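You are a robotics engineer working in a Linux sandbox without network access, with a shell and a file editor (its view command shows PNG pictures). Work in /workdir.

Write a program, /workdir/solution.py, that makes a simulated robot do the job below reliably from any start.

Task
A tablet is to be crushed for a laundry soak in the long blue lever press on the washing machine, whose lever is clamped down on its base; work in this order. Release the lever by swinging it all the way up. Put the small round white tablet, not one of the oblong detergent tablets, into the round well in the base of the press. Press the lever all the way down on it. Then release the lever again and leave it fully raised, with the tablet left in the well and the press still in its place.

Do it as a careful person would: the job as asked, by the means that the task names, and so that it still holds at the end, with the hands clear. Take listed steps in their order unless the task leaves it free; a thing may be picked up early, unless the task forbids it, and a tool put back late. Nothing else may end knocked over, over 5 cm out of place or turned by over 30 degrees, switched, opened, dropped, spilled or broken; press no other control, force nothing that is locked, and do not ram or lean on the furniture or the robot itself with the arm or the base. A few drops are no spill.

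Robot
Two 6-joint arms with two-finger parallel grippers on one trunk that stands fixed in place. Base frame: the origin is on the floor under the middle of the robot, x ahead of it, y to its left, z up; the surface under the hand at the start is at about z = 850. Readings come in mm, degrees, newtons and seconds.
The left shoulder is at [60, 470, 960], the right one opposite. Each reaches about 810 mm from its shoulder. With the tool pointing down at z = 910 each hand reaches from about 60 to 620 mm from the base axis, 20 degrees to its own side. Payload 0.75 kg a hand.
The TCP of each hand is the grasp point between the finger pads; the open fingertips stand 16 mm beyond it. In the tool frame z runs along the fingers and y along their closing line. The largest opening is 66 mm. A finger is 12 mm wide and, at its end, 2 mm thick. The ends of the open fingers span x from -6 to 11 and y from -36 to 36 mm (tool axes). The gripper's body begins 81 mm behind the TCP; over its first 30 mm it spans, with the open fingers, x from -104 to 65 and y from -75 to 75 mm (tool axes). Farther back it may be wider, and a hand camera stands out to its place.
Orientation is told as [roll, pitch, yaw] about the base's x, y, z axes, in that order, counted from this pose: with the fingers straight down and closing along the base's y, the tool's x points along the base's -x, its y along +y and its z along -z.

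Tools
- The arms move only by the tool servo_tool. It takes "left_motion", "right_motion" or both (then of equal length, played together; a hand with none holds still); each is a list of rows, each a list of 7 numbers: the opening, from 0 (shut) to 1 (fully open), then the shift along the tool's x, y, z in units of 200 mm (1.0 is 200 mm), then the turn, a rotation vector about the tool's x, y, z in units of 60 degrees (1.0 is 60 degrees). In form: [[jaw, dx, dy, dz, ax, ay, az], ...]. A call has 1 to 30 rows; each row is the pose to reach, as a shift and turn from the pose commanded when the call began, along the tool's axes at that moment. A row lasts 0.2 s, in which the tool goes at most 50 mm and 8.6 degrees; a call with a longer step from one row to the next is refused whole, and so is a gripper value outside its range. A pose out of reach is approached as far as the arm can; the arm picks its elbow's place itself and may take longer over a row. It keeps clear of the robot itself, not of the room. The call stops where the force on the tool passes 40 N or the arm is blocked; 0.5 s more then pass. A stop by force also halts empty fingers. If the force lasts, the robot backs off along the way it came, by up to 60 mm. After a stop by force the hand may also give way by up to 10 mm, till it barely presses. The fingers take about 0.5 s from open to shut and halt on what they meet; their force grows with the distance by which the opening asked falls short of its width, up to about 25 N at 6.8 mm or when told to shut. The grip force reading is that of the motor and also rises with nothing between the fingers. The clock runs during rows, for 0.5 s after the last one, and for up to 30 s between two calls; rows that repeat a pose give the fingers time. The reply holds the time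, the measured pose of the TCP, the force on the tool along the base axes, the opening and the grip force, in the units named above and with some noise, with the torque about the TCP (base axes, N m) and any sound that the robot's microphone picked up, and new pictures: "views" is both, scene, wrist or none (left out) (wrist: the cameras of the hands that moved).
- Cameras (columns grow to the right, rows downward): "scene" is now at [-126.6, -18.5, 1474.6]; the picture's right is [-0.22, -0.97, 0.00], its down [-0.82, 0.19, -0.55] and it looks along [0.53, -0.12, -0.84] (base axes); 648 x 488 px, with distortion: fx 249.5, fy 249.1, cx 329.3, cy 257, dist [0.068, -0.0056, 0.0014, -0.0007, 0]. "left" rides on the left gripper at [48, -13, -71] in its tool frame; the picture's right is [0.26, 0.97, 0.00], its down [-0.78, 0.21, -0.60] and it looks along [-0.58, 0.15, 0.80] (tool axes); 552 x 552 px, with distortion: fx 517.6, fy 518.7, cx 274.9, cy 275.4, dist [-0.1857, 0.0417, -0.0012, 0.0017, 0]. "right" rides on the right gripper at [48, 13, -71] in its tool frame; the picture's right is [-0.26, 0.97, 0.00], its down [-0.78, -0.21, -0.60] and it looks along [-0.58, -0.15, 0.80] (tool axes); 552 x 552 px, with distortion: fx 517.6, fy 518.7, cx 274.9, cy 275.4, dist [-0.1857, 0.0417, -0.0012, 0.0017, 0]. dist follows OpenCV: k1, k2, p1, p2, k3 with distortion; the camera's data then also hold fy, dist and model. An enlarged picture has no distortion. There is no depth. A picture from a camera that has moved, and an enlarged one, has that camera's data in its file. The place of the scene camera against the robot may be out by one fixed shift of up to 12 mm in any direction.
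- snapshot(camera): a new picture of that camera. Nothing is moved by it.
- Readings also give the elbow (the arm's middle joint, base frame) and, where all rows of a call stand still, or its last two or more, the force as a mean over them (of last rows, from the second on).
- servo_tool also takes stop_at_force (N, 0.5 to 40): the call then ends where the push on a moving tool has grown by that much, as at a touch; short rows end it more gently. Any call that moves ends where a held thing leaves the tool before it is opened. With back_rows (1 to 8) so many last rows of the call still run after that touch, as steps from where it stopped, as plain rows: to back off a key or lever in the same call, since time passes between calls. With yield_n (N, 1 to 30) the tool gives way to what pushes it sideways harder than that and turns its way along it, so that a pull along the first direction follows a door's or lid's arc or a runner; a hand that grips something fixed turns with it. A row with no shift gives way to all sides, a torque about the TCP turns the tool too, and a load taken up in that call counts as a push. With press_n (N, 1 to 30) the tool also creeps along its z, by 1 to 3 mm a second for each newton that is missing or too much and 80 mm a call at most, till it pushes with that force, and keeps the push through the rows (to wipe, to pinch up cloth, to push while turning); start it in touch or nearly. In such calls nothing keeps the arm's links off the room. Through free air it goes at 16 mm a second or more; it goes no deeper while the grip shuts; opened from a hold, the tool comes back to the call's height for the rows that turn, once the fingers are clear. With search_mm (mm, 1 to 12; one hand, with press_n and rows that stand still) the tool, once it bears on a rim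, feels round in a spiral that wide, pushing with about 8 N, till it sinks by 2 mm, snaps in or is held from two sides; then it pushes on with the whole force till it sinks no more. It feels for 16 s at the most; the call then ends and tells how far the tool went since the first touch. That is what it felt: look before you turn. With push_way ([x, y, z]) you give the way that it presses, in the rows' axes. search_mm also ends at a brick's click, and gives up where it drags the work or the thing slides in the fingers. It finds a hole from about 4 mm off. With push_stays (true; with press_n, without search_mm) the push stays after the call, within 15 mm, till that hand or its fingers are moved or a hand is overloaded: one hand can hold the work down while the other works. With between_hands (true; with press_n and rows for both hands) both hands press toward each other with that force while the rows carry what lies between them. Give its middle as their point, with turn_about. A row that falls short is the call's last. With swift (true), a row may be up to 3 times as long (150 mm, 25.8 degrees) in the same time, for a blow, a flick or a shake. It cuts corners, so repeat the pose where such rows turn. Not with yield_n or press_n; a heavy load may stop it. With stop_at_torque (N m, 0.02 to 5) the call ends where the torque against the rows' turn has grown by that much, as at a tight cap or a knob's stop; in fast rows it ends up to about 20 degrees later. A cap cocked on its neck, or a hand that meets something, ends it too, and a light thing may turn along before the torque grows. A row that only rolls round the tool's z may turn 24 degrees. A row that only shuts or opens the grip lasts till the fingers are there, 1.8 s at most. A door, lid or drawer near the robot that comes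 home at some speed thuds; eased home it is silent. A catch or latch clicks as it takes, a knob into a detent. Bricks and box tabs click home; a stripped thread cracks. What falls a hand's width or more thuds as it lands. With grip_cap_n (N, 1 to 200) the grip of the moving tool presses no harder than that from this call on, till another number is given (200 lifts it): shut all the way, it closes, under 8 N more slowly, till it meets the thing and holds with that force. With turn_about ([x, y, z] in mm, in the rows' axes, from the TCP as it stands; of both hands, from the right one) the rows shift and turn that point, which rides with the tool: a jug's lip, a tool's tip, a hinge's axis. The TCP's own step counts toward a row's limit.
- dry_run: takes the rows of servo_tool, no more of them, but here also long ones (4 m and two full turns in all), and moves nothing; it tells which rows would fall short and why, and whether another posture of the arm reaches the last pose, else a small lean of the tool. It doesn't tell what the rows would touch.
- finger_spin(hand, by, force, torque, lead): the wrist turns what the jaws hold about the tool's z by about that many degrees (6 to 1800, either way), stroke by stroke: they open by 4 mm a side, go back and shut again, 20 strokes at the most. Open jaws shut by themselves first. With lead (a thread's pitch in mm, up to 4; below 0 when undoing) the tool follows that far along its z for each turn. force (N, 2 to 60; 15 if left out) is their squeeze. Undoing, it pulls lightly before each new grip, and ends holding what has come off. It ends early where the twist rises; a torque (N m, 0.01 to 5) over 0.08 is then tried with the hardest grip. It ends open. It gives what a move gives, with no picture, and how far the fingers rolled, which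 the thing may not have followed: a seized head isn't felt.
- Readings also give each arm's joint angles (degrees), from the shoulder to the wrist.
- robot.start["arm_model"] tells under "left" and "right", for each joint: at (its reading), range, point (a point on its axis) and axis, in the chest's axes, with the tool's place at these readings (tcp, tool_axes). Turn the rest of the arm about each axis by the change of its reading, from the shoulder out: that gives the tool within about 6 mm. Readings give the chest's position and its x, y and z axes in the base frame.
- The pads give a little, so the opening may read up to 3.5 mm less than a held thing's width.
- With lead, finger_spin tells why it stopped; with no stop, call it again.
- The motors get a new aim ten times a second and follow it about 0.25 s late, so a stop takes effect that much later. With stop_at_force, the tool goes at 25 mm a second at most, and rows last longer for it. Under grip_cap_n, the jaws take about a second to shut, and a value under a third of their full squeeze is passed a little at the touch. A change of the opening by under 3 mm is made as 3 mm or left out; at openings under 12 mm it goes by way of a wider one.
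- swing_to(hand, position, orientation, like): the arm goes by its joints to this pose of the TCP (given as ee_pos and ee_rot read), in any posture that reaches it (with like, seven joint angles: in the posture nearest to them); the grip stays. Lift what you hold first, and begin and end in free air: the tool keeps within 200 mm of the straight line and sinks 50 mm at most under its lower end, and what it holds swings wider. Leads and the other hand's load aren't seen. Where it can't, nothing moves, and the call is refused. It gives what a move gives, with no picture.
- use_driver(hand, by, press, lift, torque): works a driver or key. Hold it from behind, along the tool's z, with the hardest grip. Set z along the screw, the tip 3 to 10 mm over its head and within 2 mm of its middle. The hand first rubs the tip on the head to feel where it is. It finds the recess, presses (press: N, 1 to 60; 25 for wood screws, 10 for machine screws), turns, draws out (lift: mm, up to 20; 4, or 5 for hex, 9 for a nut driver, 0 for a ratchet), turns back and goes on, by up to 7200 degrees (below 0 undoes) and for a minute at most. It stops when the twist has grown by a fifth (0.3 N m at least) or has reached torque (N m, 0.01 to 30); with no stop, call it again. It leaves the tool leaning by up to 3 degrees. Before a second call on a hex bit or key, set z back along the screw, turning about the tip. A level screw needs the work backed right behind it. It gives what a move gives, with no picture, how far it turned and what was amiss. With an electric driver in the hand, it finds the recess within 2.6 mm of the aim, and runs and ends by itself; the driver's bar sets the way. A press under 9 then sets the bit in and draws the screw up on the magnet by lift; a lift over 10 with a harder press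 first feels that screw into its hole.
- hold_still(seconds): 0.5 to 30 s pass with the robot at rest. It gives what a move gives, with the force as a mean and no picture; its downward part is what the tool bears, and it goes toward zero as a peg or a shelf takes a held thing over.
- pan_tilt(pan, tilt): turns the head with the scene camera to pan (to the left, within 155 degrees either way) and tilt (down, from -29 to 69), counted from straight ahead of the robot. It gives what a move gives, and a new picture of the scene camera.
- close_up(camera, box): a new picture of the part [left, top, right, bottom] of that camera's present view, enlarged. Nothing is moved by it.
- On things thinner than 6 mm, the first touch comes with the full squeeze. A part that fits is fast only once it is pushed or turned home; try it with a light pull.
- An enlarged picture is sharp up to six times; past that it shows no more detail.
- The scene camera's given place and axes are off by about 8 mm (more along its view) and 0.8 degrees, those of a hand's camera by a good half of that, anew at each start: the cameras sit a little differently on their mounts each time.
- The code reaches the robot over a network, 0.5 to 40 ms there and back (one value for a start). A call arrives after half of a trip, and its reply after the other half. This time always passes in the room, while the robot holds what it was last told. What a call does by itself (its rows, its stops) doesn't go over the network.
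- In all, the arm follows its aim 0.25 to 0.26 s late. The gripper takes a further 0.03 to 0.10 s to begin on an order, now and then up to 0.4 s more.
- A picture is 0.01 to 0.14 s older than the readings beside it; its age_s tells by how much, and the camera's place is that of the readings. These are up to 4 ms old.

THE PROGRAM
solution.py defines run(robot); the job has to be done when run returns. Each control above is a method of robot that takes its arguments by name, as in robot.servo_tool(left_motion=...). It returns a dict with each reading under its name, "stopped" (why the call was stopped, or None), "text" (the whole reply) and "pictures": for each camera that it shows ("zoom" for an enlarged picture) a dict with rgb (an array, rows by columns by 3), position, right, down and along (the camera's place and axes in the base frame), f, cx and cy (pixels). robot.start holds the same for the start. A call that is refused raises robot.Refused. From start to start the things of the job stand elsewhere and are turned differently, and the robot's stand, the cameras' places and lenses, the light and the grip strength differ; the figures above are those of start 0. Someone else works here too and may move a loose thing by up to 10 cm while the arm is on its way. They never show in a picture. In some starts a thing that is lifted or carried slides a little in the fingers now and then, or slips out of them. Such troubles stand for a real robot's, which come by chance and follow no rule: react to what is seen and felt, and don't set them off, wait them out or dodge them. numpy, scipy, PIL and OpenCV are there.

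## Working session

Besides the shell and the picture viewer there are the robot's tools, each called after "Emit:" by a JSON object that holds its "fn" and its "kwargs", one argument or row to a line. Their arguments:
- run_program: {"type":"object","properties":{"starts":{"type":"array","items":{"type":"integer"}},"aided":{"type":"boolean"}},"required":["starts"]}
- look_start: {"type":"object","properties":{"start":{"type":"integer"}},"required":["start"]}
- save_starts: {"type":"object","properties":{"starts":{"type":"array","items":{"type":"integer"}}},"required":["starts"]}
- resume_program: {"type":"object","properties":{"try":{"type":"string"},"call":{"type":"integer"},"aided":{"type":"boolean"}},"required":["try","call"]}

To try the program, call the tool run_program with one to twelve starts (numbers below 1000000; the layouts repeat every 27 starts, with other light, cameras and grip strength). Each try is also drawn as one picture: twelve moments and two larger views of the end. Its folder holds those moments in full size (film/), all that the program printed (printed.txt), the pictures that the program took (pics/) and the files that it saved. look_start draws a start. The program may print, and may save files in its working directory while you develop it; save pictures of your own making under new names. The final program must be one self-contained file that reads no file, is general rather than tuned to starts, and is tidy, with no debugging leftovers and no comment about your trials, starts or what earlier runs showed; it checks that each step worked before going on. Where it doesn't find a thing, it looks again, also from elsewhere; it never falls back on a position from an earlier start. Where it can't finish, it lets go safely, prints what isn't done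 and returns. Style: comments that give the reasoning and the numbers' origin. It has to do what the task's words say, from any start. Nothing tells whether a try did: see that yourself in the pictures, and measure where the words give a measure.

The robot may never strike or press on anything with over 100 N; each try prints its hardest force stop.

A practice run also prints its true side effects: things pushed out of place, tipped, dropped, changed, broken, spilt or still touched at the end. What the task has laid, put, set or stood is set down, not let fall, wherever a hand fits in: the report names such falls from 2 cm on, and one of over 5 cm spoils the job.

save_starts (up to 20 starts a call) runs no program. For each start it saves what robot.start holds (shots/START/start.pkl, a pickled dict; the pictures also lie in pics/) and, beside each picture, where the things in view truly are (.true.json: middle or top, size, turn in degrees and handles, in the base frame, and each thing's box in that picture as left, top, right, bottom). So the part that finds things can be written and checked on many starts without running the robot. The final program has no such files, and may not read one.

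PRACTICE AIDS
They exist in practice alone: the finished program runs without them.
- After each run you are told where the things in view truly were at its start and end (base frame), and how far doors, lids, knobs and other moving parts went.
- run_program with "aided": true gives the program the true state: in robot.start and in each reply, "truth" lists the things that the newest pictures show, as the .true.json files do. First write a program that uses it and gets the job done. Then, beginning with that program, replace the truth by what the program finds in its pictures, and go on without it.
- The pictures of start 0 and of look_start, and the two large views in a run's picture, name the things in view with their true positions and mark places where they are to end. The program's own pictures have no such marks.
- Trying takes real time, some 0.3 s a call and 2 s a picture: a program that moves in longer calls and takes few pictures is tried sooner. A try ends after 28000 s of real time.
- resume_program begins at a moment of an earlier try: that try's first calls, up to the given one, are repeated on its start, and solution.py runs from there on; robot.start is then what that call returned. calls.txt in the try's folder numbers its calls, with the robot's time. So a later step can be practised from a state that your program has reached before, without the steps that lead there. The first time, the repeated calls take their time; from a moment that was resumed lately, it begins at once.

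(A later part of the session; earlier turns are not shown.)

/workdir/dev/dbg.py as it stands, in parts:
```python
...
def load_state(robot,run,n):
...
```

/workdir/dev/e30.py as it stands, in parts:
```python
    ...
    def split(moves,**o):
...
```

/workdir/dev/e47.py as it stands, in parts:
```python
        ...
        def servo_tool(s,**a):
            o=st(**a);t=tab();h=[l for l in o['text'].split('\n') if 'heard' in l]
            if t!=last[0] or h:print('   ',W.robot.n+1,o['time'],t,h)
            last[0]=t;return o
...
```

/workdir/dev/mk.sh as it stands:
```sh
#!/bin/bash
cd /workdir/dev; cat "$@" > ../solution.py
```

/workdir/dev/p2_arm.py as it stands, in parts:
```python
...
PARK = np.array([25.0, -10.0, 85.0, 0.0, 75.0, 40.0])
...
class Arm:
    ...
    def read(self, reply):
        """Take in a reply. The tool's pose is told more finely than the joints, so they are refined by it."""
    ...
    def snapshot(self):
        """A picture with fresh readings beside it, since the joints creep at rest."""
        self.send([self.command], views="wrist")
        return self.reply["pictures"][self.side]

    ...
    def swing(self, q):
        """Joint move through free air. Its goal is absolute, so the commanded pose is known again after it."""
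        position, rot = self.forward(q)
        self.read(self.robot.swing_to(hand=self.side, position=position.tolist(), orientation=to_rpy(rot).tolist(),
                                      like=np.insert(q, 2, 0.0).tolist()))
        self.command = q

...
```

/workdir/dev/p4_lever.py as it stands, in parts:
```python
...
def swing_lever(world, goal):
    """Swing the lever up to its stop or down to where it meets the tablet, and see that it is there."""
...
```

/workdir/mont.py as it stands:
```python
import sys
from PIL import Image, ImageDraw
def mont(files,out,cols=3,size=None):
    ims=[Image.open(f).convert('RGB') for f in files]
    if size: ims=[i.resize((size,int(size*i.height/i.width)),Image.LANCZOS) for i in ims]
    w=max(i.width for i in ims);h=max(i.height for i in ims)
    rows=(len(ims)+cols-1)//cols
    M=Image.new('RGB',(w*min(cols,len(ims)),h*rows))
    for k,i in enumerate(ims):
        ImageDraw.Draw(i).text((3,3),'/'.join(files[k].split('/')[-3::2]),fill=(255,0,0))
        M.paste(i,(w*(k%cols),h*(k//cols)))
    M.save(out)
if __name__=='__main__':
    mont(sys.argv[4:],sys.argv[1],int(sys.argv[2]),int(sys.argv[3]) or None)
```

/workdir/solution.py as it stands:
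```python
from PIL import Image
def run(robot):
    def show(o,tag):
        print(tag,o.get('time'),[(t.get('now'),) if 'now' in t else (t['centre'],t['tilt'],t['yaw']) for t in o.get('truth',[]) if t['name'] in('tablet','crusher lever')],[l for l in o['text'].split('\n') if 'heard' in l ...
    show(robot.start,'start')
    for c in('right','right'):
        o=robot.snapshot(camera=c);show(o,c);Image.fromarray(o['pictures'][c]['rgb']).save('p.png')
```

Emit:
{"fn": "resume_program", "kwargs": {
  "try": "072_start0",
  "call": 149,
  "aided": true
}}

```text
start 0: the program ran to its end; ended at 194 s after 2 calls; force stops 0; side effects: pill crusher is still touched; picture: runs/080_start0/film.png
truly, at the start (base frame, mm): crusher lever middle [396.0, 0.0, 885.0], turned to 0.0 degrees (shut -100.0, open 0.0); tablet middle [389.0, -120.0, 879.0], turned 90.0 degrees; pill crusher top [429.0, 0.0, 863.0], turned -90.0 degrees; gall soap bar middle [389.0, -120.0, 863.0], turned 90.0 degrees; button middle [409.0, 100.0, 852.0], turned 90.0 degrees; pill crusher middle [399.0, 0.0, 872.0], turned -90.0 degrees; sponge middle [500.0, -280.0, 866.0]; washing machine program dial middle [299.0, -65.0, 776.0], turned to -0.0 degrees (shut 0.0, open 315.0); washing machine power button middle [307.0, -220.0, 760.0], slid to -0.0 (shut 0.0, open 2.0); washing machine soap drawer middle [390.0, 116.0, 770.0], slid to 0.0 (shut 0.0, open 200.0); bottle cap middle [659.0, 20.0, 1063.0], turned -90.0 degrees; dosing cup middle [559.0, 140.0, 880.0], turned 90.0 degrees; washing machine start button middle [307.0, -325.0, 760.0], slid to -0.0 (shut 0.0, open 2.0); tumble dryer start button middle [287.0, 305.0, 760.0], slid to -0.0 (shut 0.0, open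 2.0)
truly, at the end (base frame, mm): crusher lever middle [396.0, 0.0, 899.0], turned to -9.5 degrees (shut -100.0, open 0.0); pill crusher top [428.0, 1.0, 863.0], turned -88.0 degrees; pill crusher middle [398.0, 0.0, 872.0], turned -88.0 degrees; button middle [409.0, 100.0, 852.0], turned 90.0 degrees; washing machine soap drawer middle [390.0, 116.0, 770.0], slid to 0.0 (shut 0.0, open 200.0); dosing cup middle [559.0, 140.0, 880.0], turned 90.0 degrees; gall soap bar middle [391.0, -119.0, 863.0], turned 90.0 degrees; washing machine program dial middle [299.0, -65.0, 776.0], turned to -0.0 degrees (shut 0.0, open 315.0); laundry liquid bottle middle [659.0, 20.0, 959.0], turned -90.0 degrees; bottle cap middle [659.0, 20.0, 1063.0], turned -90.0 degrees; sponge middle [500.0, -280.0, 866.0]; detergent tablet middle [700.0, -170.0, 861.0], turned 96.0 degrees; tablet tub middle [679.0, -200.0, 872.0], turned 90.0 degrees; cleaning cloth middle [468.0, 402.0, 853.0], its own corners [[579.0, 288.0, 854.0], [584.0, 505.0, 853.0], [364.0, 512.0, 854.0], [359.0, 294.0, 853.0]], 100% lying open; detergent tablet middle [700.0, -230.0, 861.0], turned 90.0 degrees; washer tap middle [833.0, 0.0, 1020.0], turned to 90.0 degrees (shut 0.0, open 90.0)
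truly, parts that move: crusher lever turns from -100 (shut) to 0 (open) degrees: 0 at the start, -9.5 to 0 on the way, -9.5 at the end; washing machine program dial turns from 0 (shut) to 315 (open) degrees: -0 at the start, -0 to -0 on the way, -0 at the end; washing machine power button slides from 0 (shut) to 2 (open) mm: -0 at the start, -0 to -0 on the way, -0 at the end; washing machine soap drawer slides from 0 (shut) to 200 (open) mm: 0 at the start, 0 to 0 on the way, 0 at the end; washing machine start button slides from 0 (shut) to 2 (open) mm: -0 at the start, -0 to -0 on the way, -0 at the end; tumble dryer start button slides from 0 (shut) to 2 (open) mm: -0 at the start, -0 to -0 on the way, -0 at the end; washer tap turns from 0 (shut) to 90 (open) degrees: 90 at the start, 90 to 90 on the way, 90 at the end
start 194.0 [(-9.5,)] []
right None [(-9.5,)] []
right None [(-9.5,)] []
```

```bash
cd /workdir; python mont.py /tmp/m.png 3 500 runs/080_start0/p.png runs/079_start0/p.png runs/076_start0/p.png runs/075_start0/p_right.png runs/072_start0/fit_14_right.png runs/073_start0/fit_01_right.png
```

```text
(no output)
```

View /tmp/m.png

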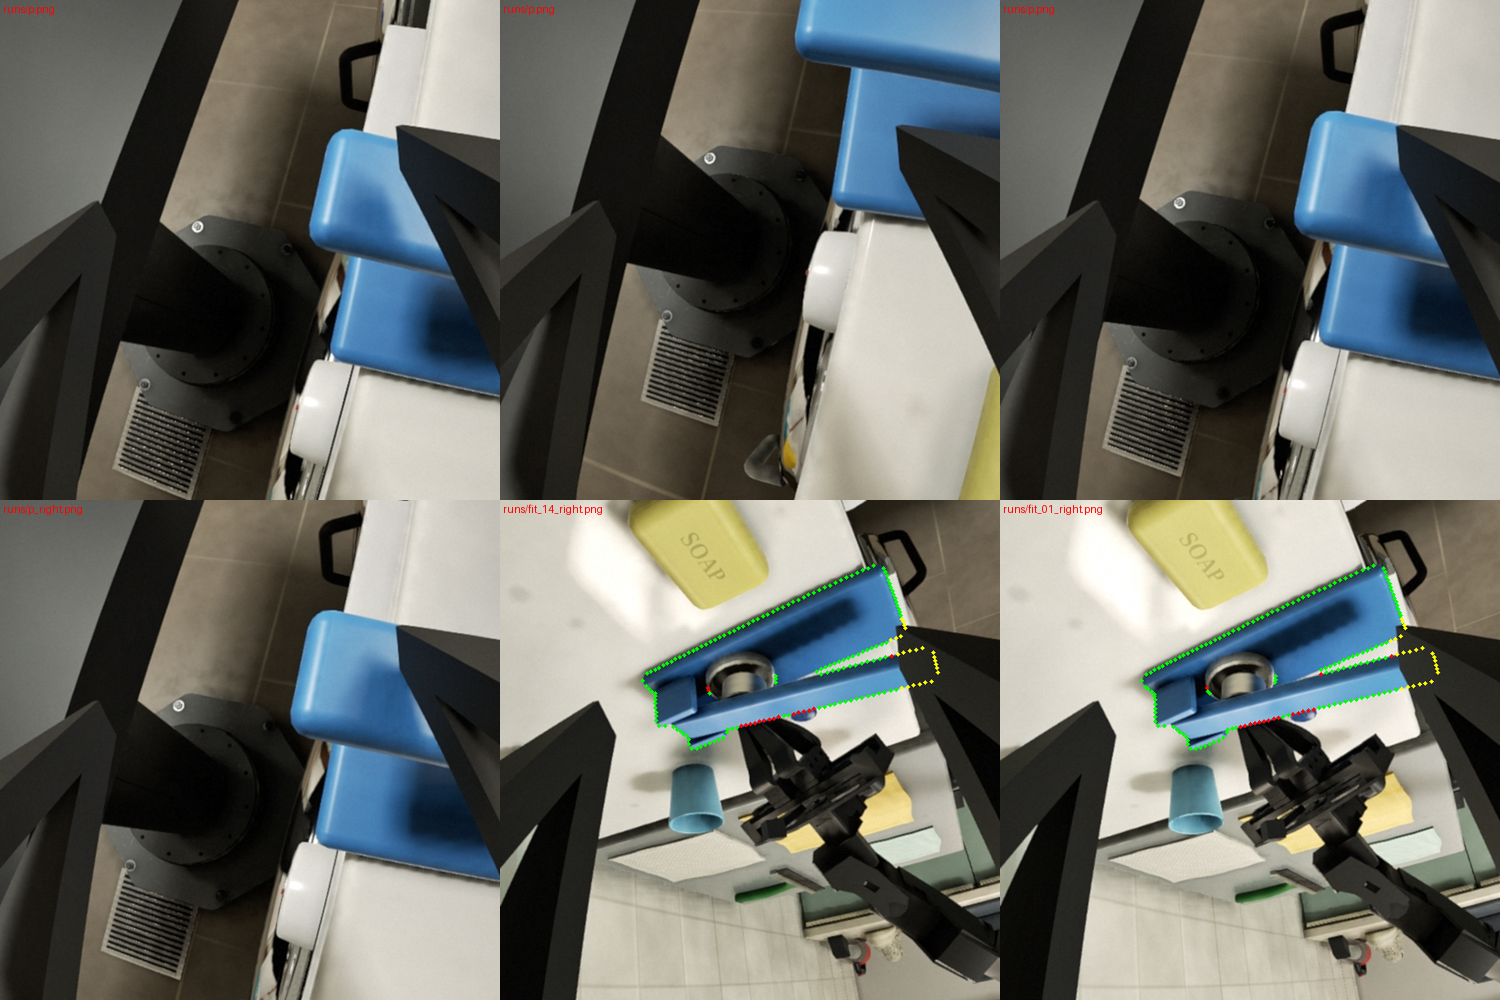

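Emit:
{"fn": "resume_program", "kwargs": {
  "try": "072_start0",
  "call": 154,
  "aided": true
}}

```text
start 0: the program ran to its end; ended at 205 s after 2 calls; force stops 0; side effects: pill crusher is still touched; picture: runs/081_start0/film.png
truly, at the start (base frame, mm): crusher lever middle [396.0, 0.0, 885.0], turned to 0.0 degrees (shut -100.0, open 0.0); tablet middle [389.0, -120.0, 879.0], turned 90.0 degrees; pill crusher top [429.0, 0.0, 863.0], turned -90.0 degrees; gall soap bar middle [389.0, -120.0, 863.0], turned 90.0 degrees; button middle [409.0, 100.0, 852.0], turned 90.0 degrees; pill crusher middle [399.0, 0.0, 872.0], turned -90.0 degrees; sponge middle [500.0, -280.0, 866.0]; washing machine program dial middle [299.0, -65.0, 776.0], turned to -0.0 degrees (shut 0.0, open 315.0); washing machine power button middle [307.0, -220.0, 760.0], slid to -0.0 (shut 0.0, open 2.0); washing machine soap drawer middle [390.0, 116.0, 770.0], slid to 0.0 (shut 0.0, open 200.0); bottle cap middle [659.0, 20.0, 1063.0], turned -90.0 degrees; dosing cup middle [559.0, 140.0, 880.0], turned 90.0 degrees; washing machine start button middle [307.0, -325.0, 760.0], slid to -0.0 (shut 0.0, open 2.0); tumble dryer start button middle [287.0, 305.0, 760.0], slid to -0.0 (shut 0.0, open 2.0)
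truly, at the end (base frame, mm): crusher lever middle [396.0, 0.0, 899.0], turned to -9.3 degrees (shut -100.0, open 0.0); tablet middle [423.0, 0.0, 869.0], turned 96.0 degrees; pill crusher top [428.0, 1.0, 863.0], turned -88.0 degrees; pill crusher middle [398.0, 0.0, 872.0], turned -88.0 degrees; button middle [409.0, 100.0, 852.0], turned 90.0 degrees; washing machine soap drawer middle [390.0, 116.0, 770.0], slid to 0.0 (shut 0.0, open 200.0); dosing cup middle [559.0, 140.0, 880.0], turned 90.0 degrees; gall soap bar middle [391.0, -119.0, 863.0], turned 90.0 degrees; washing machine program dial middle [299.0, -65.0, 776.0], turned to -0.0 degrees (shut 0.0, open 315.0); laundry liquid bottle middle [659.0, 20.0, 959.0], turned -90.0 degrees; sponge middle [500.0, -280.0, 866.0]; bottle cap middle [659.0, 20.0, 1063.0], turned -90.0 degrees; detergent tablet middle [700.0, -170.0, 861.0], turned 96.0 degrees; tablet tub middle [679.0, -200.0, 872.0], turned 90.0 degrees; cleaning cloth middle [468.0, 402.0, 853.0], its own corners [[579.0, 288.0, 854.0], [584.0, 505.0, 853.0], [364.0, 512.0, 854.0], [359.0, 294.0, 853.0]], 100% lying open; detergent tablet middle [700.0, -230.0, 861.0], turned 90.0 degrees
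truly, parts that move: crusher lever turns from -100 (shut) to 0 (open) degrees: 0 at the start, -9.5 to 0 on the way, -9.3 at the end; washing machine program dial turns from 0 (shut) to 315 (open) degrees: -0 at the start, -0 to -0 on the way, -0 at the end; washing machine power button slides from 0 (shut) to 2 (open) mm: -0 at the start, -0 to -0 on the way, -0 at the end; washing machine soap drawer slides from 0 (shut) to 200 (open) mm: 0 at the start, 0 to 0 on the way, 0 at the end; washing machine start button slides from 0 (shut) to 2 (open) mm: -0 at the start, -0 to -0 on the way, -0 at the end; tumble dryer start button slides from 0 (shut) to 2 (open) mm: -0 at the start, -0 to -0 on the way, -0 at the end; washer tap turns from 0 (shut) to 90 (open) degrees: 90 at the start, 90 to 90 on the way, 90 at the end
start 204.8 [(-9.3,)] []
right None [(-9.3,), ([423.0, 0.0, 869.0], 0, 96.0)] []
right None [(-9.3,), ([423.0, 0.0, 869.0], 0, 96.0)] []
```

Emit:
{"fn": "resume_program", "kwargs": {
  "try": "072_start0",
  "call": 157,
  "aided": true
}}

```text
start 0: the program ran to its end; ended at 208 s after 2 calls; force stops 0; side effects: pill crusher is still touched; picture: runs/082_start0/film.png
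truly, at the start (base frame, mm): crusher lever middle [396.0, 0.0, 885.0], turned to 0.0 degrees (shut -100.0, open 0.0); tablet middle [389.0, -120.0, 879.0], turned 90.0 degrees; pill crusher top [429.0, 0.0, 863.0], turned -90.0 degrees; gall soap bar middle [389.0, -120.0, 863.0], turned 90.0 degrees; button middle [409.0, 100.0, 852.0], turned 90.0 degrees; pill crusher middle [399.0, 0.0, 872.0], turned -90.0 degrees; sponge middle [500.0, -280.0, 866.0]; washing machine program dial middle [299.0, -65.0, 776.0], turned to -0.0 degrees (shut 0.0, open 315.0); washing machine power button middle [307.0, -220.0, 760.0], slid to -0.0 (shut 0.0, open 2.0); washing machine soap drawer middle [390.0, 116.0, 770.0], slid to 0.0 (shut 0.0, open 200.0); bottle cap middle [659.0, 20.0, 1063.0], turned -90.0 degrees; dosing cup middle [559.0, 140.0, 880.0], turned 90.0 degrees; washing machine start button middle [307.0, -325.0, 760.0], slid to -0.0 (shut 0.0, open 2.0); tumble dryer start button middle [287.0, 305.0, 760.0], slid to -0.0 (shut 0.0, open 2.0)
truly, at the end (base frame, mm): crusher lever middle [405.0, 0.0, 899.0], turned to -9.3 degrees (shut -100.0, open 0.0); tablet middle [432.0, 0.0, 869.0], turned 96.0 degrees; pill crusher top [437.0, 0.0, 863.0], turned -88.0 degrees; pill crusher middle [407.0, 0.0, 872.0], turned -88.0 degrees; button middle [409.0, 100.0, 852.0], turned 90.0 degrees; washing machine soap drawer middle [390.0, 116.0, 770.0], slid to 0.0 (shut 0.0, open 200.0); dosing cup middle [559.0, 140.0, 880.0], turned 90.0 degrees; gall soap bar middle [391.0, -119.0, 863.0], turned 90.0 degrees; washing machine program dial middle [299.0, -65.0, 776.0], turned to -0.0 degrees (shut 0.0, open 315.0); laundry liquid bottle middle [659.0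, 20.0, 959.0], turned -90.0 degrees; sponge middle [500.0, -280.0, 866.0]; bottle cap middle [659.0, 20.0, 1063.0], turned -90.0 degrees; detergent tablet middle [700.0, -170.0, 861.0], turned 96.0 degrees; tablet tub middle [679.0, -200.0, 872.0], turned 90.0 degrees; cleaning cloth middle [468.0, 402.0, 853.0], its own corners [[579.0, 288.0, 854.0], [584.0, 505.0, 853.0], [364.0, 512.0, 854.0], [359.0, 294.0, 853.0]], 100% lying open; detergent tablet middle [700.0, -230.0, 861.0], turned 90.0 degrees
truly, parts that move: crusher lever turns from -100 (shut) to 0 (open) degrees: 0 at the start, -9.4 to 0 on the way, -9.3 at the end; washing machine program dial turns from 0 (shut) to 315 (open) degrees: -0 at the start, -0 to -0 on the way, -0 at the end; washing machine power button slides from 0 (shut) to 2 (open) mm: -0 at the start, -0 to -0 on the way, -0 at the end; washing machine soap drawer slides from 0 (shut) to 200 (open) mm: 0 at the start, 0 to 0 on the way, 0 at the end; washing machine start button slides from 0 (shut) to 2 (open) mm: -0 at the start, -0 to -0 on the way, -0 at the end; tumble dryer start button slides from 0 (shut) to 2 (open) mm: -0 at the start, -0 to -0 on the way, -0 at the end
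start 207.3 [(-9.3,), ([432.0, 0.0, 869.0], 0, 96.0)] []
right None [(-9.3,), ([432.0, 0.0, 869.0], 0, 96.0)] []
right None [(-9.3,), ([432.0, 0.0, 869.0], 0, 96.0)] []
```

Emit:
{"fn": "resume_program", "kwargs": {
  "try": "072_start0",
  "call": 159,
  "aided": true
}}

```text
start 0: the program ran to its end; ended at 209 s after 2 calls; force stops 0; side effects: none; picture: runs/083_start0/film.png
truly, at the start (base frame, mm): crusher lever middle [396.0, 0.0, 885.0], turned to 0.0 degrees (shut -100.0, open 0.0); tablet middle [389.0, -120.0, 879.0], turned 90.0 degrees; pill crusher top [429.0, 0.0, 863.0], turned -90.0 degrees; gall soap bar middle [389.0, -120.0, 863.0], turned 90.0 degrees; button middle [409.0, 100.0, 852.0], turned 90.0 degrees; pill crusher middle [399.0, 0.0, 872.0], turned -90.0 degrees; sponge middle [500.0, -280.0, 866.0]; washing machine program dial middle [299.0, -65.0, 776.0], turned to -0.0 degrees (shut 0.0, open 315.0); washing machine power button middle [307.0, -220.0, 760.0], slid to -0.0 (shut 0.0, open 2.0); washing machine soap drawer middle [390.0, 116.0, 770.0], slid to 0.0 (shut 0.0, open 200.0); bottle cap middle [659.0, 20.0, 1063.0], turned -90.0 degrees; dosing cup middle [559.0, 140.0, 880.0], turned 90.0 degrees; washing machine start button middle [307.0, -325.0, 760.0], slid to -0.0 (shut 0.0, open 2.0); tumble dryer start button middle [287.0, 305.0, 760.0], slid to -0.0 (shut 0.0, open 2.0)
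truly, at the end (base frame, mm): crusher lever middle [405.0, 0.0, 899.0], turned to -9.3 degrees (shut -100.0, open 0.0); tablet middle [432.0, 1.0, 869.0], turned 96.0 degrees; pill crusher top [437.0, 1.0, 863.0], turned -88.0 degrees; pill crusher middle [407.0, 0.0, 872.0], turned -88.0 degrees; button middle [409.0, 100.0, 852.0], turned 90.0 degrees; washing machine soap drawer middle [390.0, 116.0, 770.0], slid to 0.0 (shut 0.0, open 200.0); dosing cup middle [559.0, 140.0, 880.0], turned 90.0 degrees; gall soap bar middle [391.0, -119.0, 863.0], turned 90.0 degrees; washing machine program dial middle [299.0, -65.0, 776.0], turned to -0.0 degrees (shut 0.0, open 315.0); laundry liquid bottle middle [659.0, 20.0, 959.0], turned -90.0 degrees; sponge middle [500.0, -280.0, 866.0]; bottle cap middle [659.0, 20.0, 1063.0], turned -90.0 degrees; detergent tablet middle [700.0, -170.0, 861.0], turned 96.0 degrees; tablet tub middle [679.0, -200.0, 872.0], turned 90.0 degrees; cleaning cloth middle [468.0, 402.0, 853.0], its own corners [[579.0, 288.0, 854.0], [584.0, 505.0, 853.0], [364.0, 512.0, 854.0], [359.0, 294.0, 853.0]], 100% lying open; detergent tablet middle [700.0, -230.0, 861.0], turned 90.0 degrees
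truly, parts that move: crusher lever turns from -100 (shut) to 0 (open) degrees: 0 at the start, -9.4 to 0 on the way, -9.3 at the end; washing machine program dial turns from 0 (shut) to 315 (open) degrees: -0 at the start, -0 to -0 on the way, -0 at the end; washing machine power button slides from 0 (shut) to 2 (open) mm: -0 at the start, -0 to -0 on the way, -0 at the end; washing machine soap drawer slides from 0 (shut) to 200 (open) mm: 0 at the start, 0 to 0 on the way, 0 at the end; washing machine start button slides from 0 (shut) to 2 (open) mm: -0 at the start, -0 to -0 on the way, -0 at the end; tumble dryer start button slides from 0 (shut) to 2 (open) mm: -0 at the start, -0 to -0 on the way, -0 at the end
start 209.2 [(-9.3,), ([432.0, 1.0, 869.0], 1, 96.0)] []
right None [(-9.3,), ([432.0, 1.0, 869.0], 1, 96.0)] []
right None [(-9.3,), ([432.0, 1.0, 869.0], 1, 96.0)] []
```

```bash
cd /workdir; head -24 runs/072_start16/printed.txt | cut -c1-250; python mont.py /tmp/m.png 3 500 runs/072_start16/fit_0[5-9]*.png runs/072_start16/fit_1[45]*.png runs/072_start16/fit_2[12]*.png
```

```text
  1s q0.98 z6 a-0.6 [472.7 -54.8  -0.2];side view -0.2 [0. 0. 0.] L0.0 P475,-50/0
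pin [-45.2  23.4   5. ]
lever: the fingertip isn't on the base; looking again
  5s q0.99 z0 a-0.7 [482.6 -45.   -1. ];side view -0.2 [-1.   2.  -0.5] L0.0 P475,-49/0
pin [-45.5  22.4   7.6]
[65] stopped in row 12 (left hand): the force on the tool passed its limit at 40 N (the readings are from after the stop); the commanded pose is now the measured one
>38.0 felt 35.66 f3000 H[ 0.6 -0.7 -0.2] F1,6 L-36.5 P477,-49/0 
lever: a stroke was stopped; looking again
  11s q0.98 z2 a31.4 [482.6 -47.6  -0.7];side view 36.5 [-1.3 -1.6 -0.3] L-36.1 P476,-49/0
pin [-43.6  19.    7.9]
  15r BAD q0.18 z0 a35.4 [482.  -47.9  -0.9]
  16r BAD q0.18 z1 a35.6 [482.  -47.9  -0.9]
lever: the press isn't where it was; looking again
  17s q1.00 z2 a33.0 [482.1 -47.8  -1. ];side view 35.6 [-1.1 -1.8 -0.4] L-35.1 P476,-48/0
pin [-44.6  22.    8.2]
  21r BAD q0.18 z0 a34.9 [482.1 -48.   -1. ]
  22r BAD q0.18 z1 a35.1 [482.1 -48.   -1. ]
lever: the press isn't where it was; looking again
  23s q0.99 z2 a31.3 [482.1 -47.4  -1.2];side view 34.7 [-1.  -1.4 -0.6] L-34.2 P476,-48/0
pin [-44.9  23.3   8.5]
  27r BAD q0.17 z0 a33.8 [482.2 -47.6  -1.3]
  28r BAD q0.17 z1 a34.2 [482.2 -47.6  -1.3]
lever: the press isn't where it was; looking again
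  29s q0.99 z2 a30.2 [481.2 -46.1  -1.7];side view 33.6 [-1.9 -0.1 -1.1] L-33.1 P475,-46/-1
```

View /tmp/m.png

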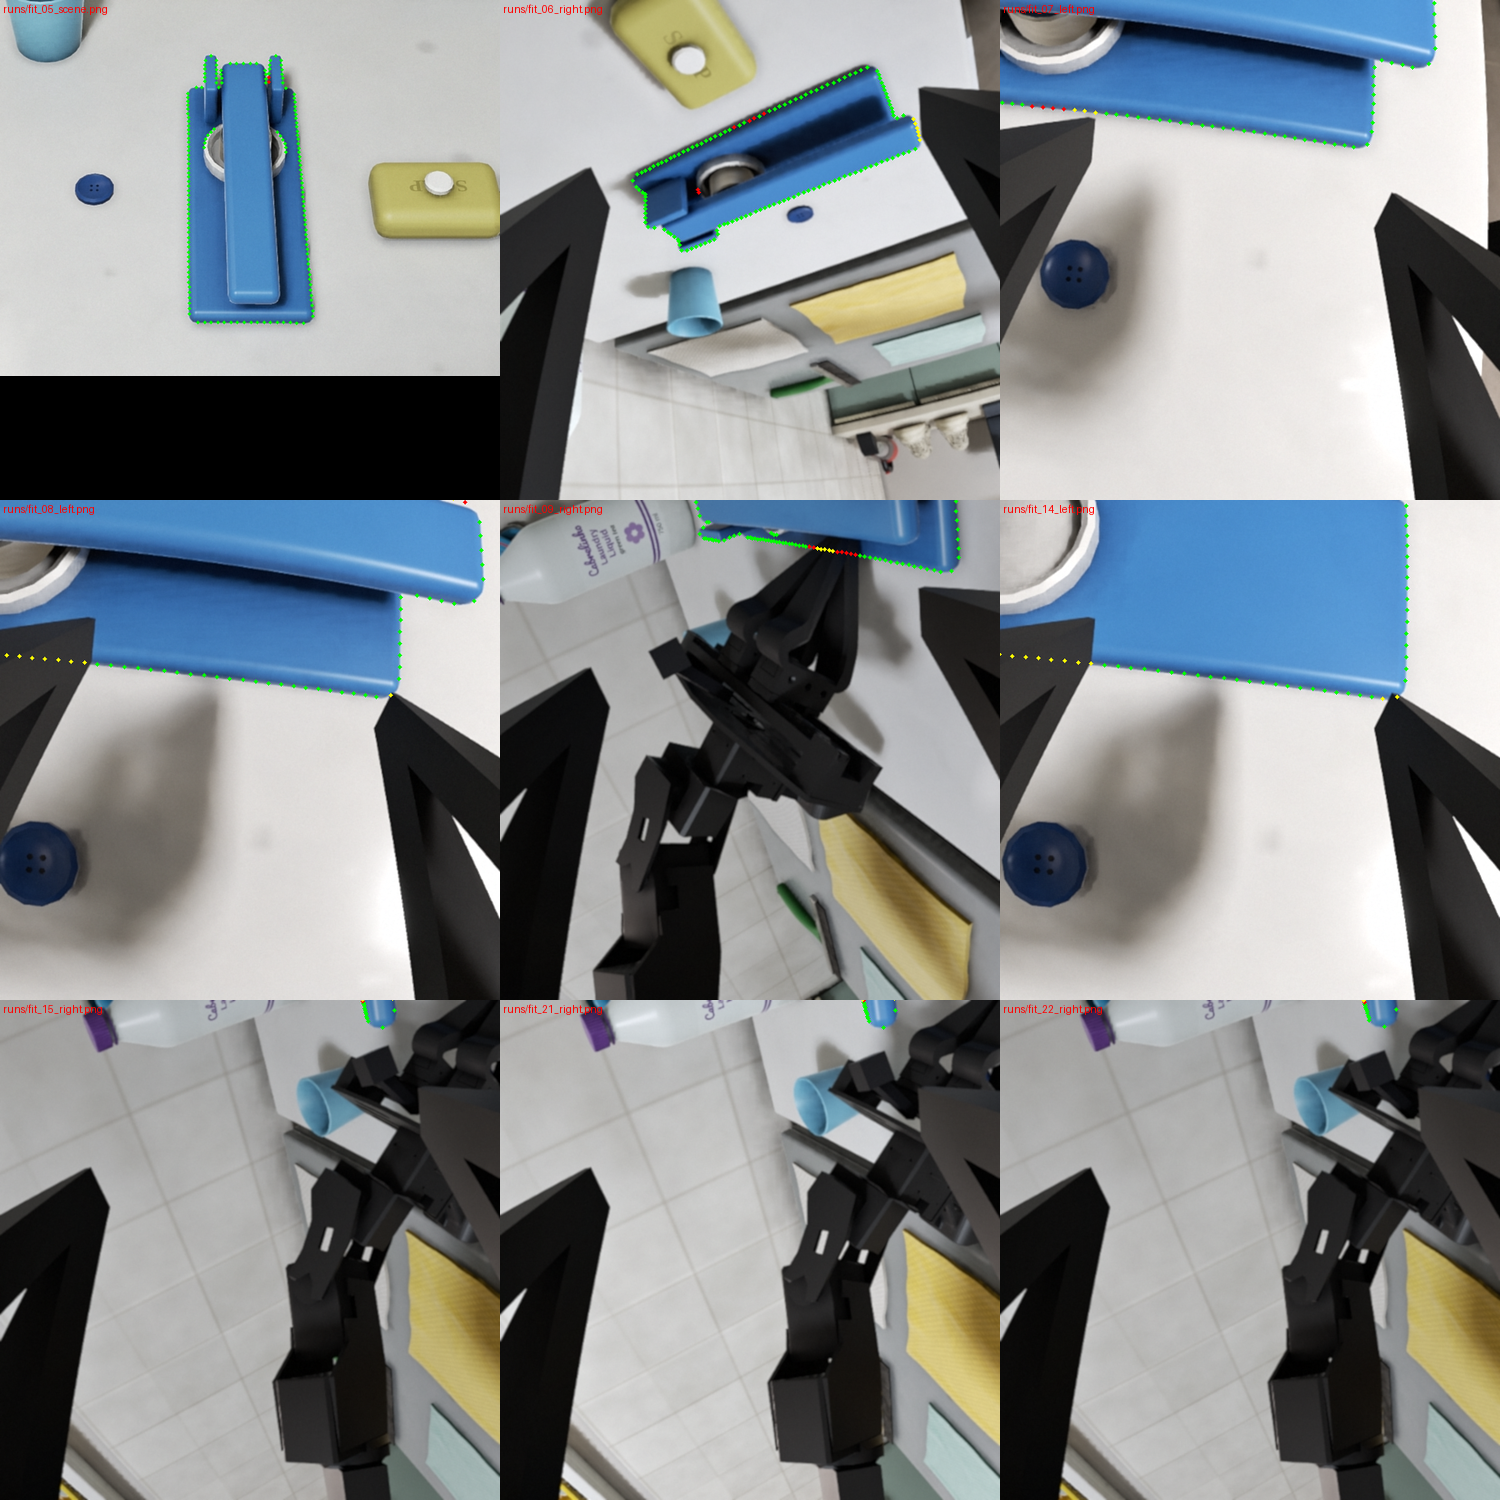

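```bash
cd /workdir/dev; cat > e48.py <<'E'
from PIL import Image
def run(robot):
    def show(tag,o0):
        o=robot.snapshot(camera='right')
        print(tag,o0.get('time'),[(t.get('now'),) if 'now' in t else (t['centre'],t['tilt'],t['yaw']) for t in o.get('truth',[]) if t['name'] in('tablet','crusher lever')],[l for l in o0['text'].split('\n') if 'heard' in l])
    for i in range(6):show('hold',robot.hold_still(seconds=.5))
    for i in range(4):show('back',robot.servo_tool(left_motion=[[0,0,0,-.1,0,0,0],[0,0,0,-.2,0,0,0]]))
    for i in range(3):show('hold',robot.hold_still(seconds=10))
E
./mk.sh e48.py
```

```text
(no output)
```

Emit:
{"fn": "resume_program", "kwargs": {
  "try": "072_start0",
  "call": 159,
  "aided": true
}}

```text
start 0: the program ran to its end; ended at 251 s after 26 calls; force stops 0; side effects: none; picture: runs/084_start0/film.png
truly, at the start (base frame, mm): crusher lever middle [396.0, 0.0, 885.0], turned to 0.0 degrees (shut -100.0, open 0.0); tablet middle [389.0, -120.0, 879.0], turned 90.0 degrees; pill crusher top [429.0, 0.0, 863.0], turned -90.0 degrees; gall soap bar middle [389.0, -120.0, 863.0], turned 90.0 degrees; button middle [409.0, 100.0, 852.0], turned 90.0 degrees; pill crusher middle [399.0, 0.0, 872.0], turned -90.0 degrees; sponge middle [500.0, -280.0, 866.0]; washing machine program dial middle [299.0, -65.0, 776.0], turned to -0.0 degrees (shut 0.0, open 315.0); washing machine power button middle [307.0, -220.0, 760.0], slid to -0.0 (shut 0.0, open 2.0); washing machine soap drawer middle [390.0, 116.0, 770.0], slid to 0.0 (shut 0.0, open 200.0); bottle cap middle [659.0, 20.0, 1063.0], turned -90.0 degrees; dosing cup middle [559.0, 140.0, 880.0], turned 90.0 degrees; washing machine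 start button middle [307.0, -325.0, 760.0], slid to -0.0 (shut 0.0, open 2.0); tumble dryer start button middle [287.0, 305.0, 760.0], slid to -0.0 (shut 0.0, open 2.0)
truly, at the end (base frame, mm): crusher lever middle [405.0, 0.0, 899.0], turned to -9.3 degrees (shut -100.0, open 0.0); pill crusher top [437.0, 1.0, 863.0], turned -88.0 degrees; button middle [409.0, 100.0, 852.0], turned 90.0 degrees; dosing cup middle [559.0, 140.0, 880.0], turned 90.0 degrees; gall soap bar middle [391.0, -119.0, 863.0], turned 90.0 degrees; pill crusher middle [407.0, 0.0, 872.0], turned -88.0 degrees; washing machine soap drawer middle [390.0, 116.0, 770.0], slid to 0.0 (shut 0.0, open 200.0); sponge middle [500.0, -280.0, 866.0]; bottle cap middle [659.0, 20.0, 1063.0], turned -90.0 degrees; laundry liquid bottle middle [659.0, 20.0, 959.0], turned -90.0 degrees; cleaning cloth middle [468.0, 402.0, 853.0], its own corners [[579.0, 288.0, 854.0], [584.0, 505.0, 853.0], [364.0, 512.0, 854.0], [359.0, 294.0, 853.0]], 100% lying open; washing machine program dial middle [299.0, -65.0, 776.0], turned to -0.0 degrees (shut 0.0, open 315.0); tablet tub middle [679.0, -200.0, 872.0], turned 90.0 degrees; detergent tablet middle [700.0, -170.0, 861.0], turned 96.0 degrees; detergent tablet middle [700.0, -230.0, 861.0], turned 90.0 degrees; spray bottle trigger middle [766.0, -263.0, 1075.0], turned to -0.0 degrees (shut 0.0, open 20.0)
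truly, parts that move: crusher lever turns from -100 (shut) to 0 (open) degrees: 0 at the start, -9.3 to 0 on the way, -9.3 at the end; washing machine program dial turns from 0 (shut) to 315 (open) degrees: -0 at the start, -0 to -0 on the way, -0 at the end; washing machine power button slides from 0 (shut) to 2 (open) mm: -0 at the start, -0 to -0 on the way, -0 at the end; washing machine soap drawer slides from 0 (shut) to 200 (open) mm: 0 at the start, 0 to 0 on the way, 0 at the end; washing machine start button slides from 0 (shut) to 2 (open) mm: -0 at the start, -0 to -0 on the way, -0 at the end; tumble dryer start button slides from 0 (shut) to 2 (open) mm: -0 at the start, -0 to -0 on the way, -0 at the end; washer tap turns from 0 (shut) to 90 (open) degrees: 90 at the start, 90 to 90 on the way, 90 at the end; spray bottle trigger turns from 0 (shut) to 20 (open) degrees: -0 at the start, -0 to -0 on the way, -0 at the end
hold 210.2 [(-9.3,)] []
hold 211.2 [(-9.3,)] []
hold 212.3 [(-9.3,)] []
hold 213.4 [(-9.3,)] []
hold 214.4 [(-9.3,)] []
hold 215.5 [(-9.3,)] []
back 216.5 [(-9.3,)] []
back 217.4 [(-9.3,)] []
back 218.4 [(-9.3,)] []
back 219.3 [(-9.3,)] []
hold 229.9 [(-9.3,)] []
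hold 240.5 [(-9.3,)] []
hold 251.0 [(-9.3,)] []
```

```bash
cd /workdir/dev; cat > e50.py <<'E'
def run(robot):
    W,j=load_state(robot,'072_start0',161);R=W.arms['right'];L=W.arms['left']
    globals()['mark']=lambda *a:''
    def show(tag):
        o=robot.snapshot(camera='right')
        print(tag,[(t.get('now'),) if 'now' in t else (t['centre'],t['tilt'],t['yaw']) for t in o.get('truth',[]) if t['name'] in('tablet','crusher lever')])
    show('a');robot.hold_still(seconds=3);show('b')
    L.read(robot.servo_tool(left_motion=[[0,0,0,-.2,0,0,0],[0,0,0,-.4,0,0,0],[0,0,0,-.6,0,0,0]]));show('c');L.swing(PARK);show('d')
    try:swing_lever(W,100.0);show('e')
    except Slip as e:print(e)
E
./mk.sh p1_geo.py p2_arm.py p3_press.py p4_lever.py p5_tablet.py dbg.py e50.py
```

```text
(no output)
```

Emit:
{"fn": "resume_program", "kwargs": {
  "try": "072_start0",
  "call": 159,
  "aided": true
}}

```text
start 0: the program ran to its end; ended at 278 s after 53 calls; force stops 0; side effects: none; picture: runs/085_start0/film.png
truly, at the start (base frame, mm): crusher lever middle [396.0, 0.0, 885.0], turned to 0.0 degrees (shut -100.0, open 0.0); tablet middle [389.0, -120.0, 879.0], turned 90.0 degrees; pill crusher top [429.0, 0.0, 863.0], turned -90.0 degrees; gall soap bar middle [389.0, -120.0, 863.0], turned 90.0 degrees; button middle [409.0, 100.0, 852.0], turned 90.0 degrees; pill crusher middle [399.0, 0.0, 872.0], turned -90.0 degrees; sponge middle [500.0, -280.0, 866.0]; washing machine program dial middle [299.0, -65.0, 776.0], turned to -0.0 degrees (shut 0.0, open 315.0); washing machine power button middle [307.0, -220.0, 760.0], slid to -0.0 (shut 0.0, open 2.0); washing machine soap drawer middle [390.0, 116.0, 770.0], slid to 0.0 (shut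 0.0, open 200.0); bottle cap middle [659.0, 20.0, 1063.0], turned -90.0 degrees; dosing cup middle [559.0, 140.0, 880.0], turned 90.0 degrees; washing machine start button middle [307.0, -325.0, 760.0], slid to -0.0 (shut 0.0, open 2.0); tumble dryer start button middle [287.0, 305.0, 760.0], slid to -0.0 (shut 0.0, open 2.0)
truly, at the end (base frame, mm): crusher lever middle [500.0, 9.0, 968.0], turned to -100.0 degrees (shut -100.0, open 0.0); pill crusher top [436.0, 2.0, 863.0], turned -83.0 degrees; button middle [409.0, 100.0, 852.0], turned 90.0 degrees; gall soap bar middle [391.0, -119.0, 863.0], turned 90.0 degrees; pill crusher middle [407.0, -2.0, 872.0], turned -83.0 degrees; washing machine soap drawer middle [390.0, 116.0, 770.0], slid to 0.0 (shut 0.0, open 200.0); dosing cup middle [559.0, 140.0, 880.0], turned 90.0 degrees; sponge middle [500.0, -280.0, 866.0]; cleaning cloth middle [468.0, 402.0, 853.0], its own corners [[579.0, 288.0, 854.0], [584.0, 505.0, 853.0], [364.0, 512.0, 854.0], [359.0, 294.0, 853.0]], 100% lying open; washing machine program dial middle [299.0, -65.0, 776.0], turned to -0.0 degrees (shut 0.0, open 315.0); laundry liquid bottle middle [659.0, 20.0, 959.0], turned -90.0 degrees; bottle cap middle [659.0, 20.0, 1063.0], turned -90.0 degrees; tablet tub middle [679.0, -200.0, 872.0], turned 90.0 degrees; detergent tablet middle [700.0, -230.0, 861.0], turned 90.0 degrees; detergent tablet middle [700.0, -170.0, 861.0], turned 96.0 degrees; spray bottle trigger middle [766.0, -263.0, 1075.0], turned to -0.0 degrees (shut 0.0, open 20.0)
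truly, parts that move: crusher lever turns from -100 (shut) to 0 (open) degrees: 0 at the start, -100 to 0 on the way, -100 at the end; washing machine program dial turns from 0 (shut) to 315 (open) degrees: -0 at the start, -0 to -0 on the way, -0 at the end; washing machine power button slides from 0 (shut) to 2 (open) mm: -0 at the start, -0 to -0 on the way, -0 at the end; washing machine soap drawer slides from 0 (shut) to 200 (open) mm: 0 at the start, 0 to 0 on the way, 0 at the end; washing machine start button slides from 0 (shut) to 2 (open) mm: -0 at the start, -0 to -0 on the way, -0 at the end; tumble dryer start button slides from 0 (shut) to 2 (open) mm: -0 at the start, -0 to -0 on the way, -0 at the end; washer tap turns from 0 (shut) to 90 (open) degrees: 90 at the start, 90 to 90 on the way, 90 at the end; spray bottle trigger turns from 0 (shut) to 20 (open) degrees: -0 at the start, -0 to -0 on the way, -0 at the end
a [(-9.3,), ([432.0, 1.0, 869.0], 1, 96.0)]
b [(-9.3,)]
c [(-9.3,)]
d [(-9.3,)]
pin [-44.1  21.1  13.5]
>38.0 felt 36.62 f2632 H[ 0.2 -0.2 -0. ] F19,29 L-36.4 P408,-3/3 
>72.0 felt 70.74 f2995 H[ 0.6  0.8 -0.3] F19,31 L-71.1 P408,-2/3 
>105.0 felt 104.58 f3327 H[-2.7 -1.7 -0. ] F21,25 L-100.0 P422,-3/7 
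side view 101.2 [15.8 -0.2  7.8] L-100.0 P423,-4/7
drag [-15.8   0.2] [-16.6   1.3  -0. ] L-100.0 P407,-2/7
e [(-100.0,)]
```

```bash
cd /workdir/dev; cat > e48.py <<'E'
def run(robot):
    def show(tag,o0):
        o=robot.snapshot(camera='right')
        r=[(t.get('now'),) if 'now' in t else (t['centre'],t['tilt'],t['yaw']) for t in o.get('truth',[]) if t['name'] in('tablet','crusher lever')]
        print(tag,o0.get('time'),r,o0['left_wrist_force'][2],[l for l in o0['text'].split('\n') if 'heard' in l]);return len(r)>1 and r[1][0][2]>0
    for i in range(4):
        if not show('pinned',robot.hold_still(seconds=15)):return
    for k in range(4):
        if not show('lift',robot.servo_tool(left_motion=[[0,0,0,-.05,0,0,0],[0,0,0,-.1,0,0,0],[0,0,0,-.15,0,0,0]])):return
        for s in(1,4,15):
            if not show('free',robot.hold_still(seconds=s)):return
        if not show('pin',robot.servo_tool(left_motion=[[0,0,0,.05,0,0,0],[0,0,0,.1,0,0,0],[0,0,0,.15,0,0,0]])):return
E
./mk.sh e48.py
```

```text
(no output)
```

Emit:
{"fn": "resume_program", "kwargs": {
  "try": "072_start0",
  "call": 157,
  "aided": true
}}

```text
start 0: the program ran to its end; ended at 293 s after 16 calls; force stops 0; side effects: none; picture: runs/086_start0/film.png
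truly, at the start (base frame, mm): crusher lever middle [396.0, 0.0, 885.0], turned to 0.0 degrees (shut -100.0, open 0.0); tablet middle [389.0, -120.0, 879.0], turned 90.0 degrees; pill crusher top [429.0, 0.0, 863.0], turned -90.0 degrees; gall soap bar middle [389.0, -120.0, 863.0], turned 90.0 degrees; button middle [409.0, 100.0, 852.0], turned 90.0 degrees; pill crusher middle [399.0, 0.0, 872.0], turned -90.0 degrees; sponge middle [500.0, -280.0, 866.0]; washing machine program dial middle [299.0, -65.0, 776.0], turned to -0.0 degrees (shut 0.0, open 315.0); washing machine power button middle [307.0, -220.0, 760.0], slid to -0.0 (shut 0.0, open 2.0); washing machine soap drawer middle [390.0, 116.0, 770.0], slid to 0.0 (shut 0.0, open 200.0); bottle cap middle [659.0, 20.0, 1063.0], turned -90.0 degrees; dosing cup middle [559.0, 140.0, 880.0], turned 90.0 degrees; washing machine start button middle [307.0, -325.0, 760.0], slid to -0.0 (shut 0.0, open 2.0); tumble dryer start button middle [287.0, 305.0, 760.0], slid to -0.0 (shut 0.0, open 2.0)
truly, at the end (base frame, mm): crusher lever middle [397.0, 14.0, 898.0], turned to -8.9 degrees (shut -100.0, open 0.0); pill crusher top [428.0, 18.0, 863.0], turned -83.0 degrees; button middle [409.0, 100.0, 852.0], turned 90.0 degrees; pill crusher middle [398.0, 15.0, 872.0], turned -83.0 degrees; washing machine soap drawer middle [390.0, 116.0, 770.0], slid to 0.0 (shut 0.0, open 200.0); dosing cup middle [559.0, 140.0, 880.0], turned 90.0 degrees; gall soap bar middle [391.0, -119.0, 863.0], turned 90.0 degrees; washing machine program dial middle [299.0, -65.0, 776.0], turned to -0.0 degrees (shut 0.0, open 315.0); laundry liquid bottle middle [659.0, 20.0, 959.0], turned -90.0 degrees; sponge middle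 [500.0, -280.0, 866.0]; bottle cap middle [659.0, 20.0, 1063.0], turned -90.0 degrees; cleaning cloth middle [468.0, 402.0, 853.0], its own corners [[579.0, 288.0, 854.0], [584.0, 505.0, 853.0], [364.0, 512.0, 854.0], [359.0, 294.0, 853.0]], 100% lying open; detergent tablet middle [700.0, -170.0, 861.0], turned 96.0 degrees; tablet tub middle [679.0, -200.0, 872.0], turned 90.0 degrees; detergent tablet middle [700.0, -230.0, 861.0], turned 90.0 degrees; spray bottle trigger middle [766.0, -263.0, 1075.0], turned to -0.0 degrees (shut 0.0, open 20.0)
truly, parts that move: crusher lever turns from -100 (shut) to 0 (open) degrees: 0 at the start, -9.4 to 0 on the way, -8.9 at the end; washing machine program dial turns from 0 (shut) to 315 (open) degrees: -0 at the start, -0 to -0 on the way, -0 at the end; washing machine power button slides from 0 (shut) to 2 (open) mm: -0 at the start, -0 to -0 on the way, -0 at the end; washing machine soap drawer slides from 0 (shut) to 200 (open) mm: 0 at the start, 0 to 0 on the way, 0 at the end; washing machine start button slides from 0 (shut) to 2 (open) mm: -0 at the start, -0 to -0 on the way, -0 at the end; tumble dryer start button slides from 0 (shut) to 2 (open) mm: -0 at the start, -0 to -0 on the way, -0 at the end; spray bottle trigger turns from 0 (shut) to 20 (open) degrees: -0 at the start, -0 to -0 on the way, -0 at the end
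pinned 222.8 [(-9.3,), ([432.0, 0.0, 869.0], 0, 98.0)] 7.3 []
pinned 238.4 [(-9.2,), ([431.0, 0.0, 869.0], 0, 99.0)] 7.7 []
pinned 254.0 [(-9.1,), ([431.0, 0.0, 869.0], 0, 99.0)] 8.2 []
pinned 269.5 [(-9.0,), ([430.0, 0.0, 869.0], 0, 100.0)] 8.1 []
lift 270.8 [(-9.0,), ([422.0, 17.0, 869.0], 0, 105.0)] -2.5 []
free 272.4 [(-9.0,), ([422.0, 17.0, 869.0], 0, 105.0)] -2.9 []
free 276.9 [(-9.0,), ([422.0, 17.0, 869.0], 0, 105.0)] -2.1 []
free 292.5 [(-8.9,)] -2.3 []
```

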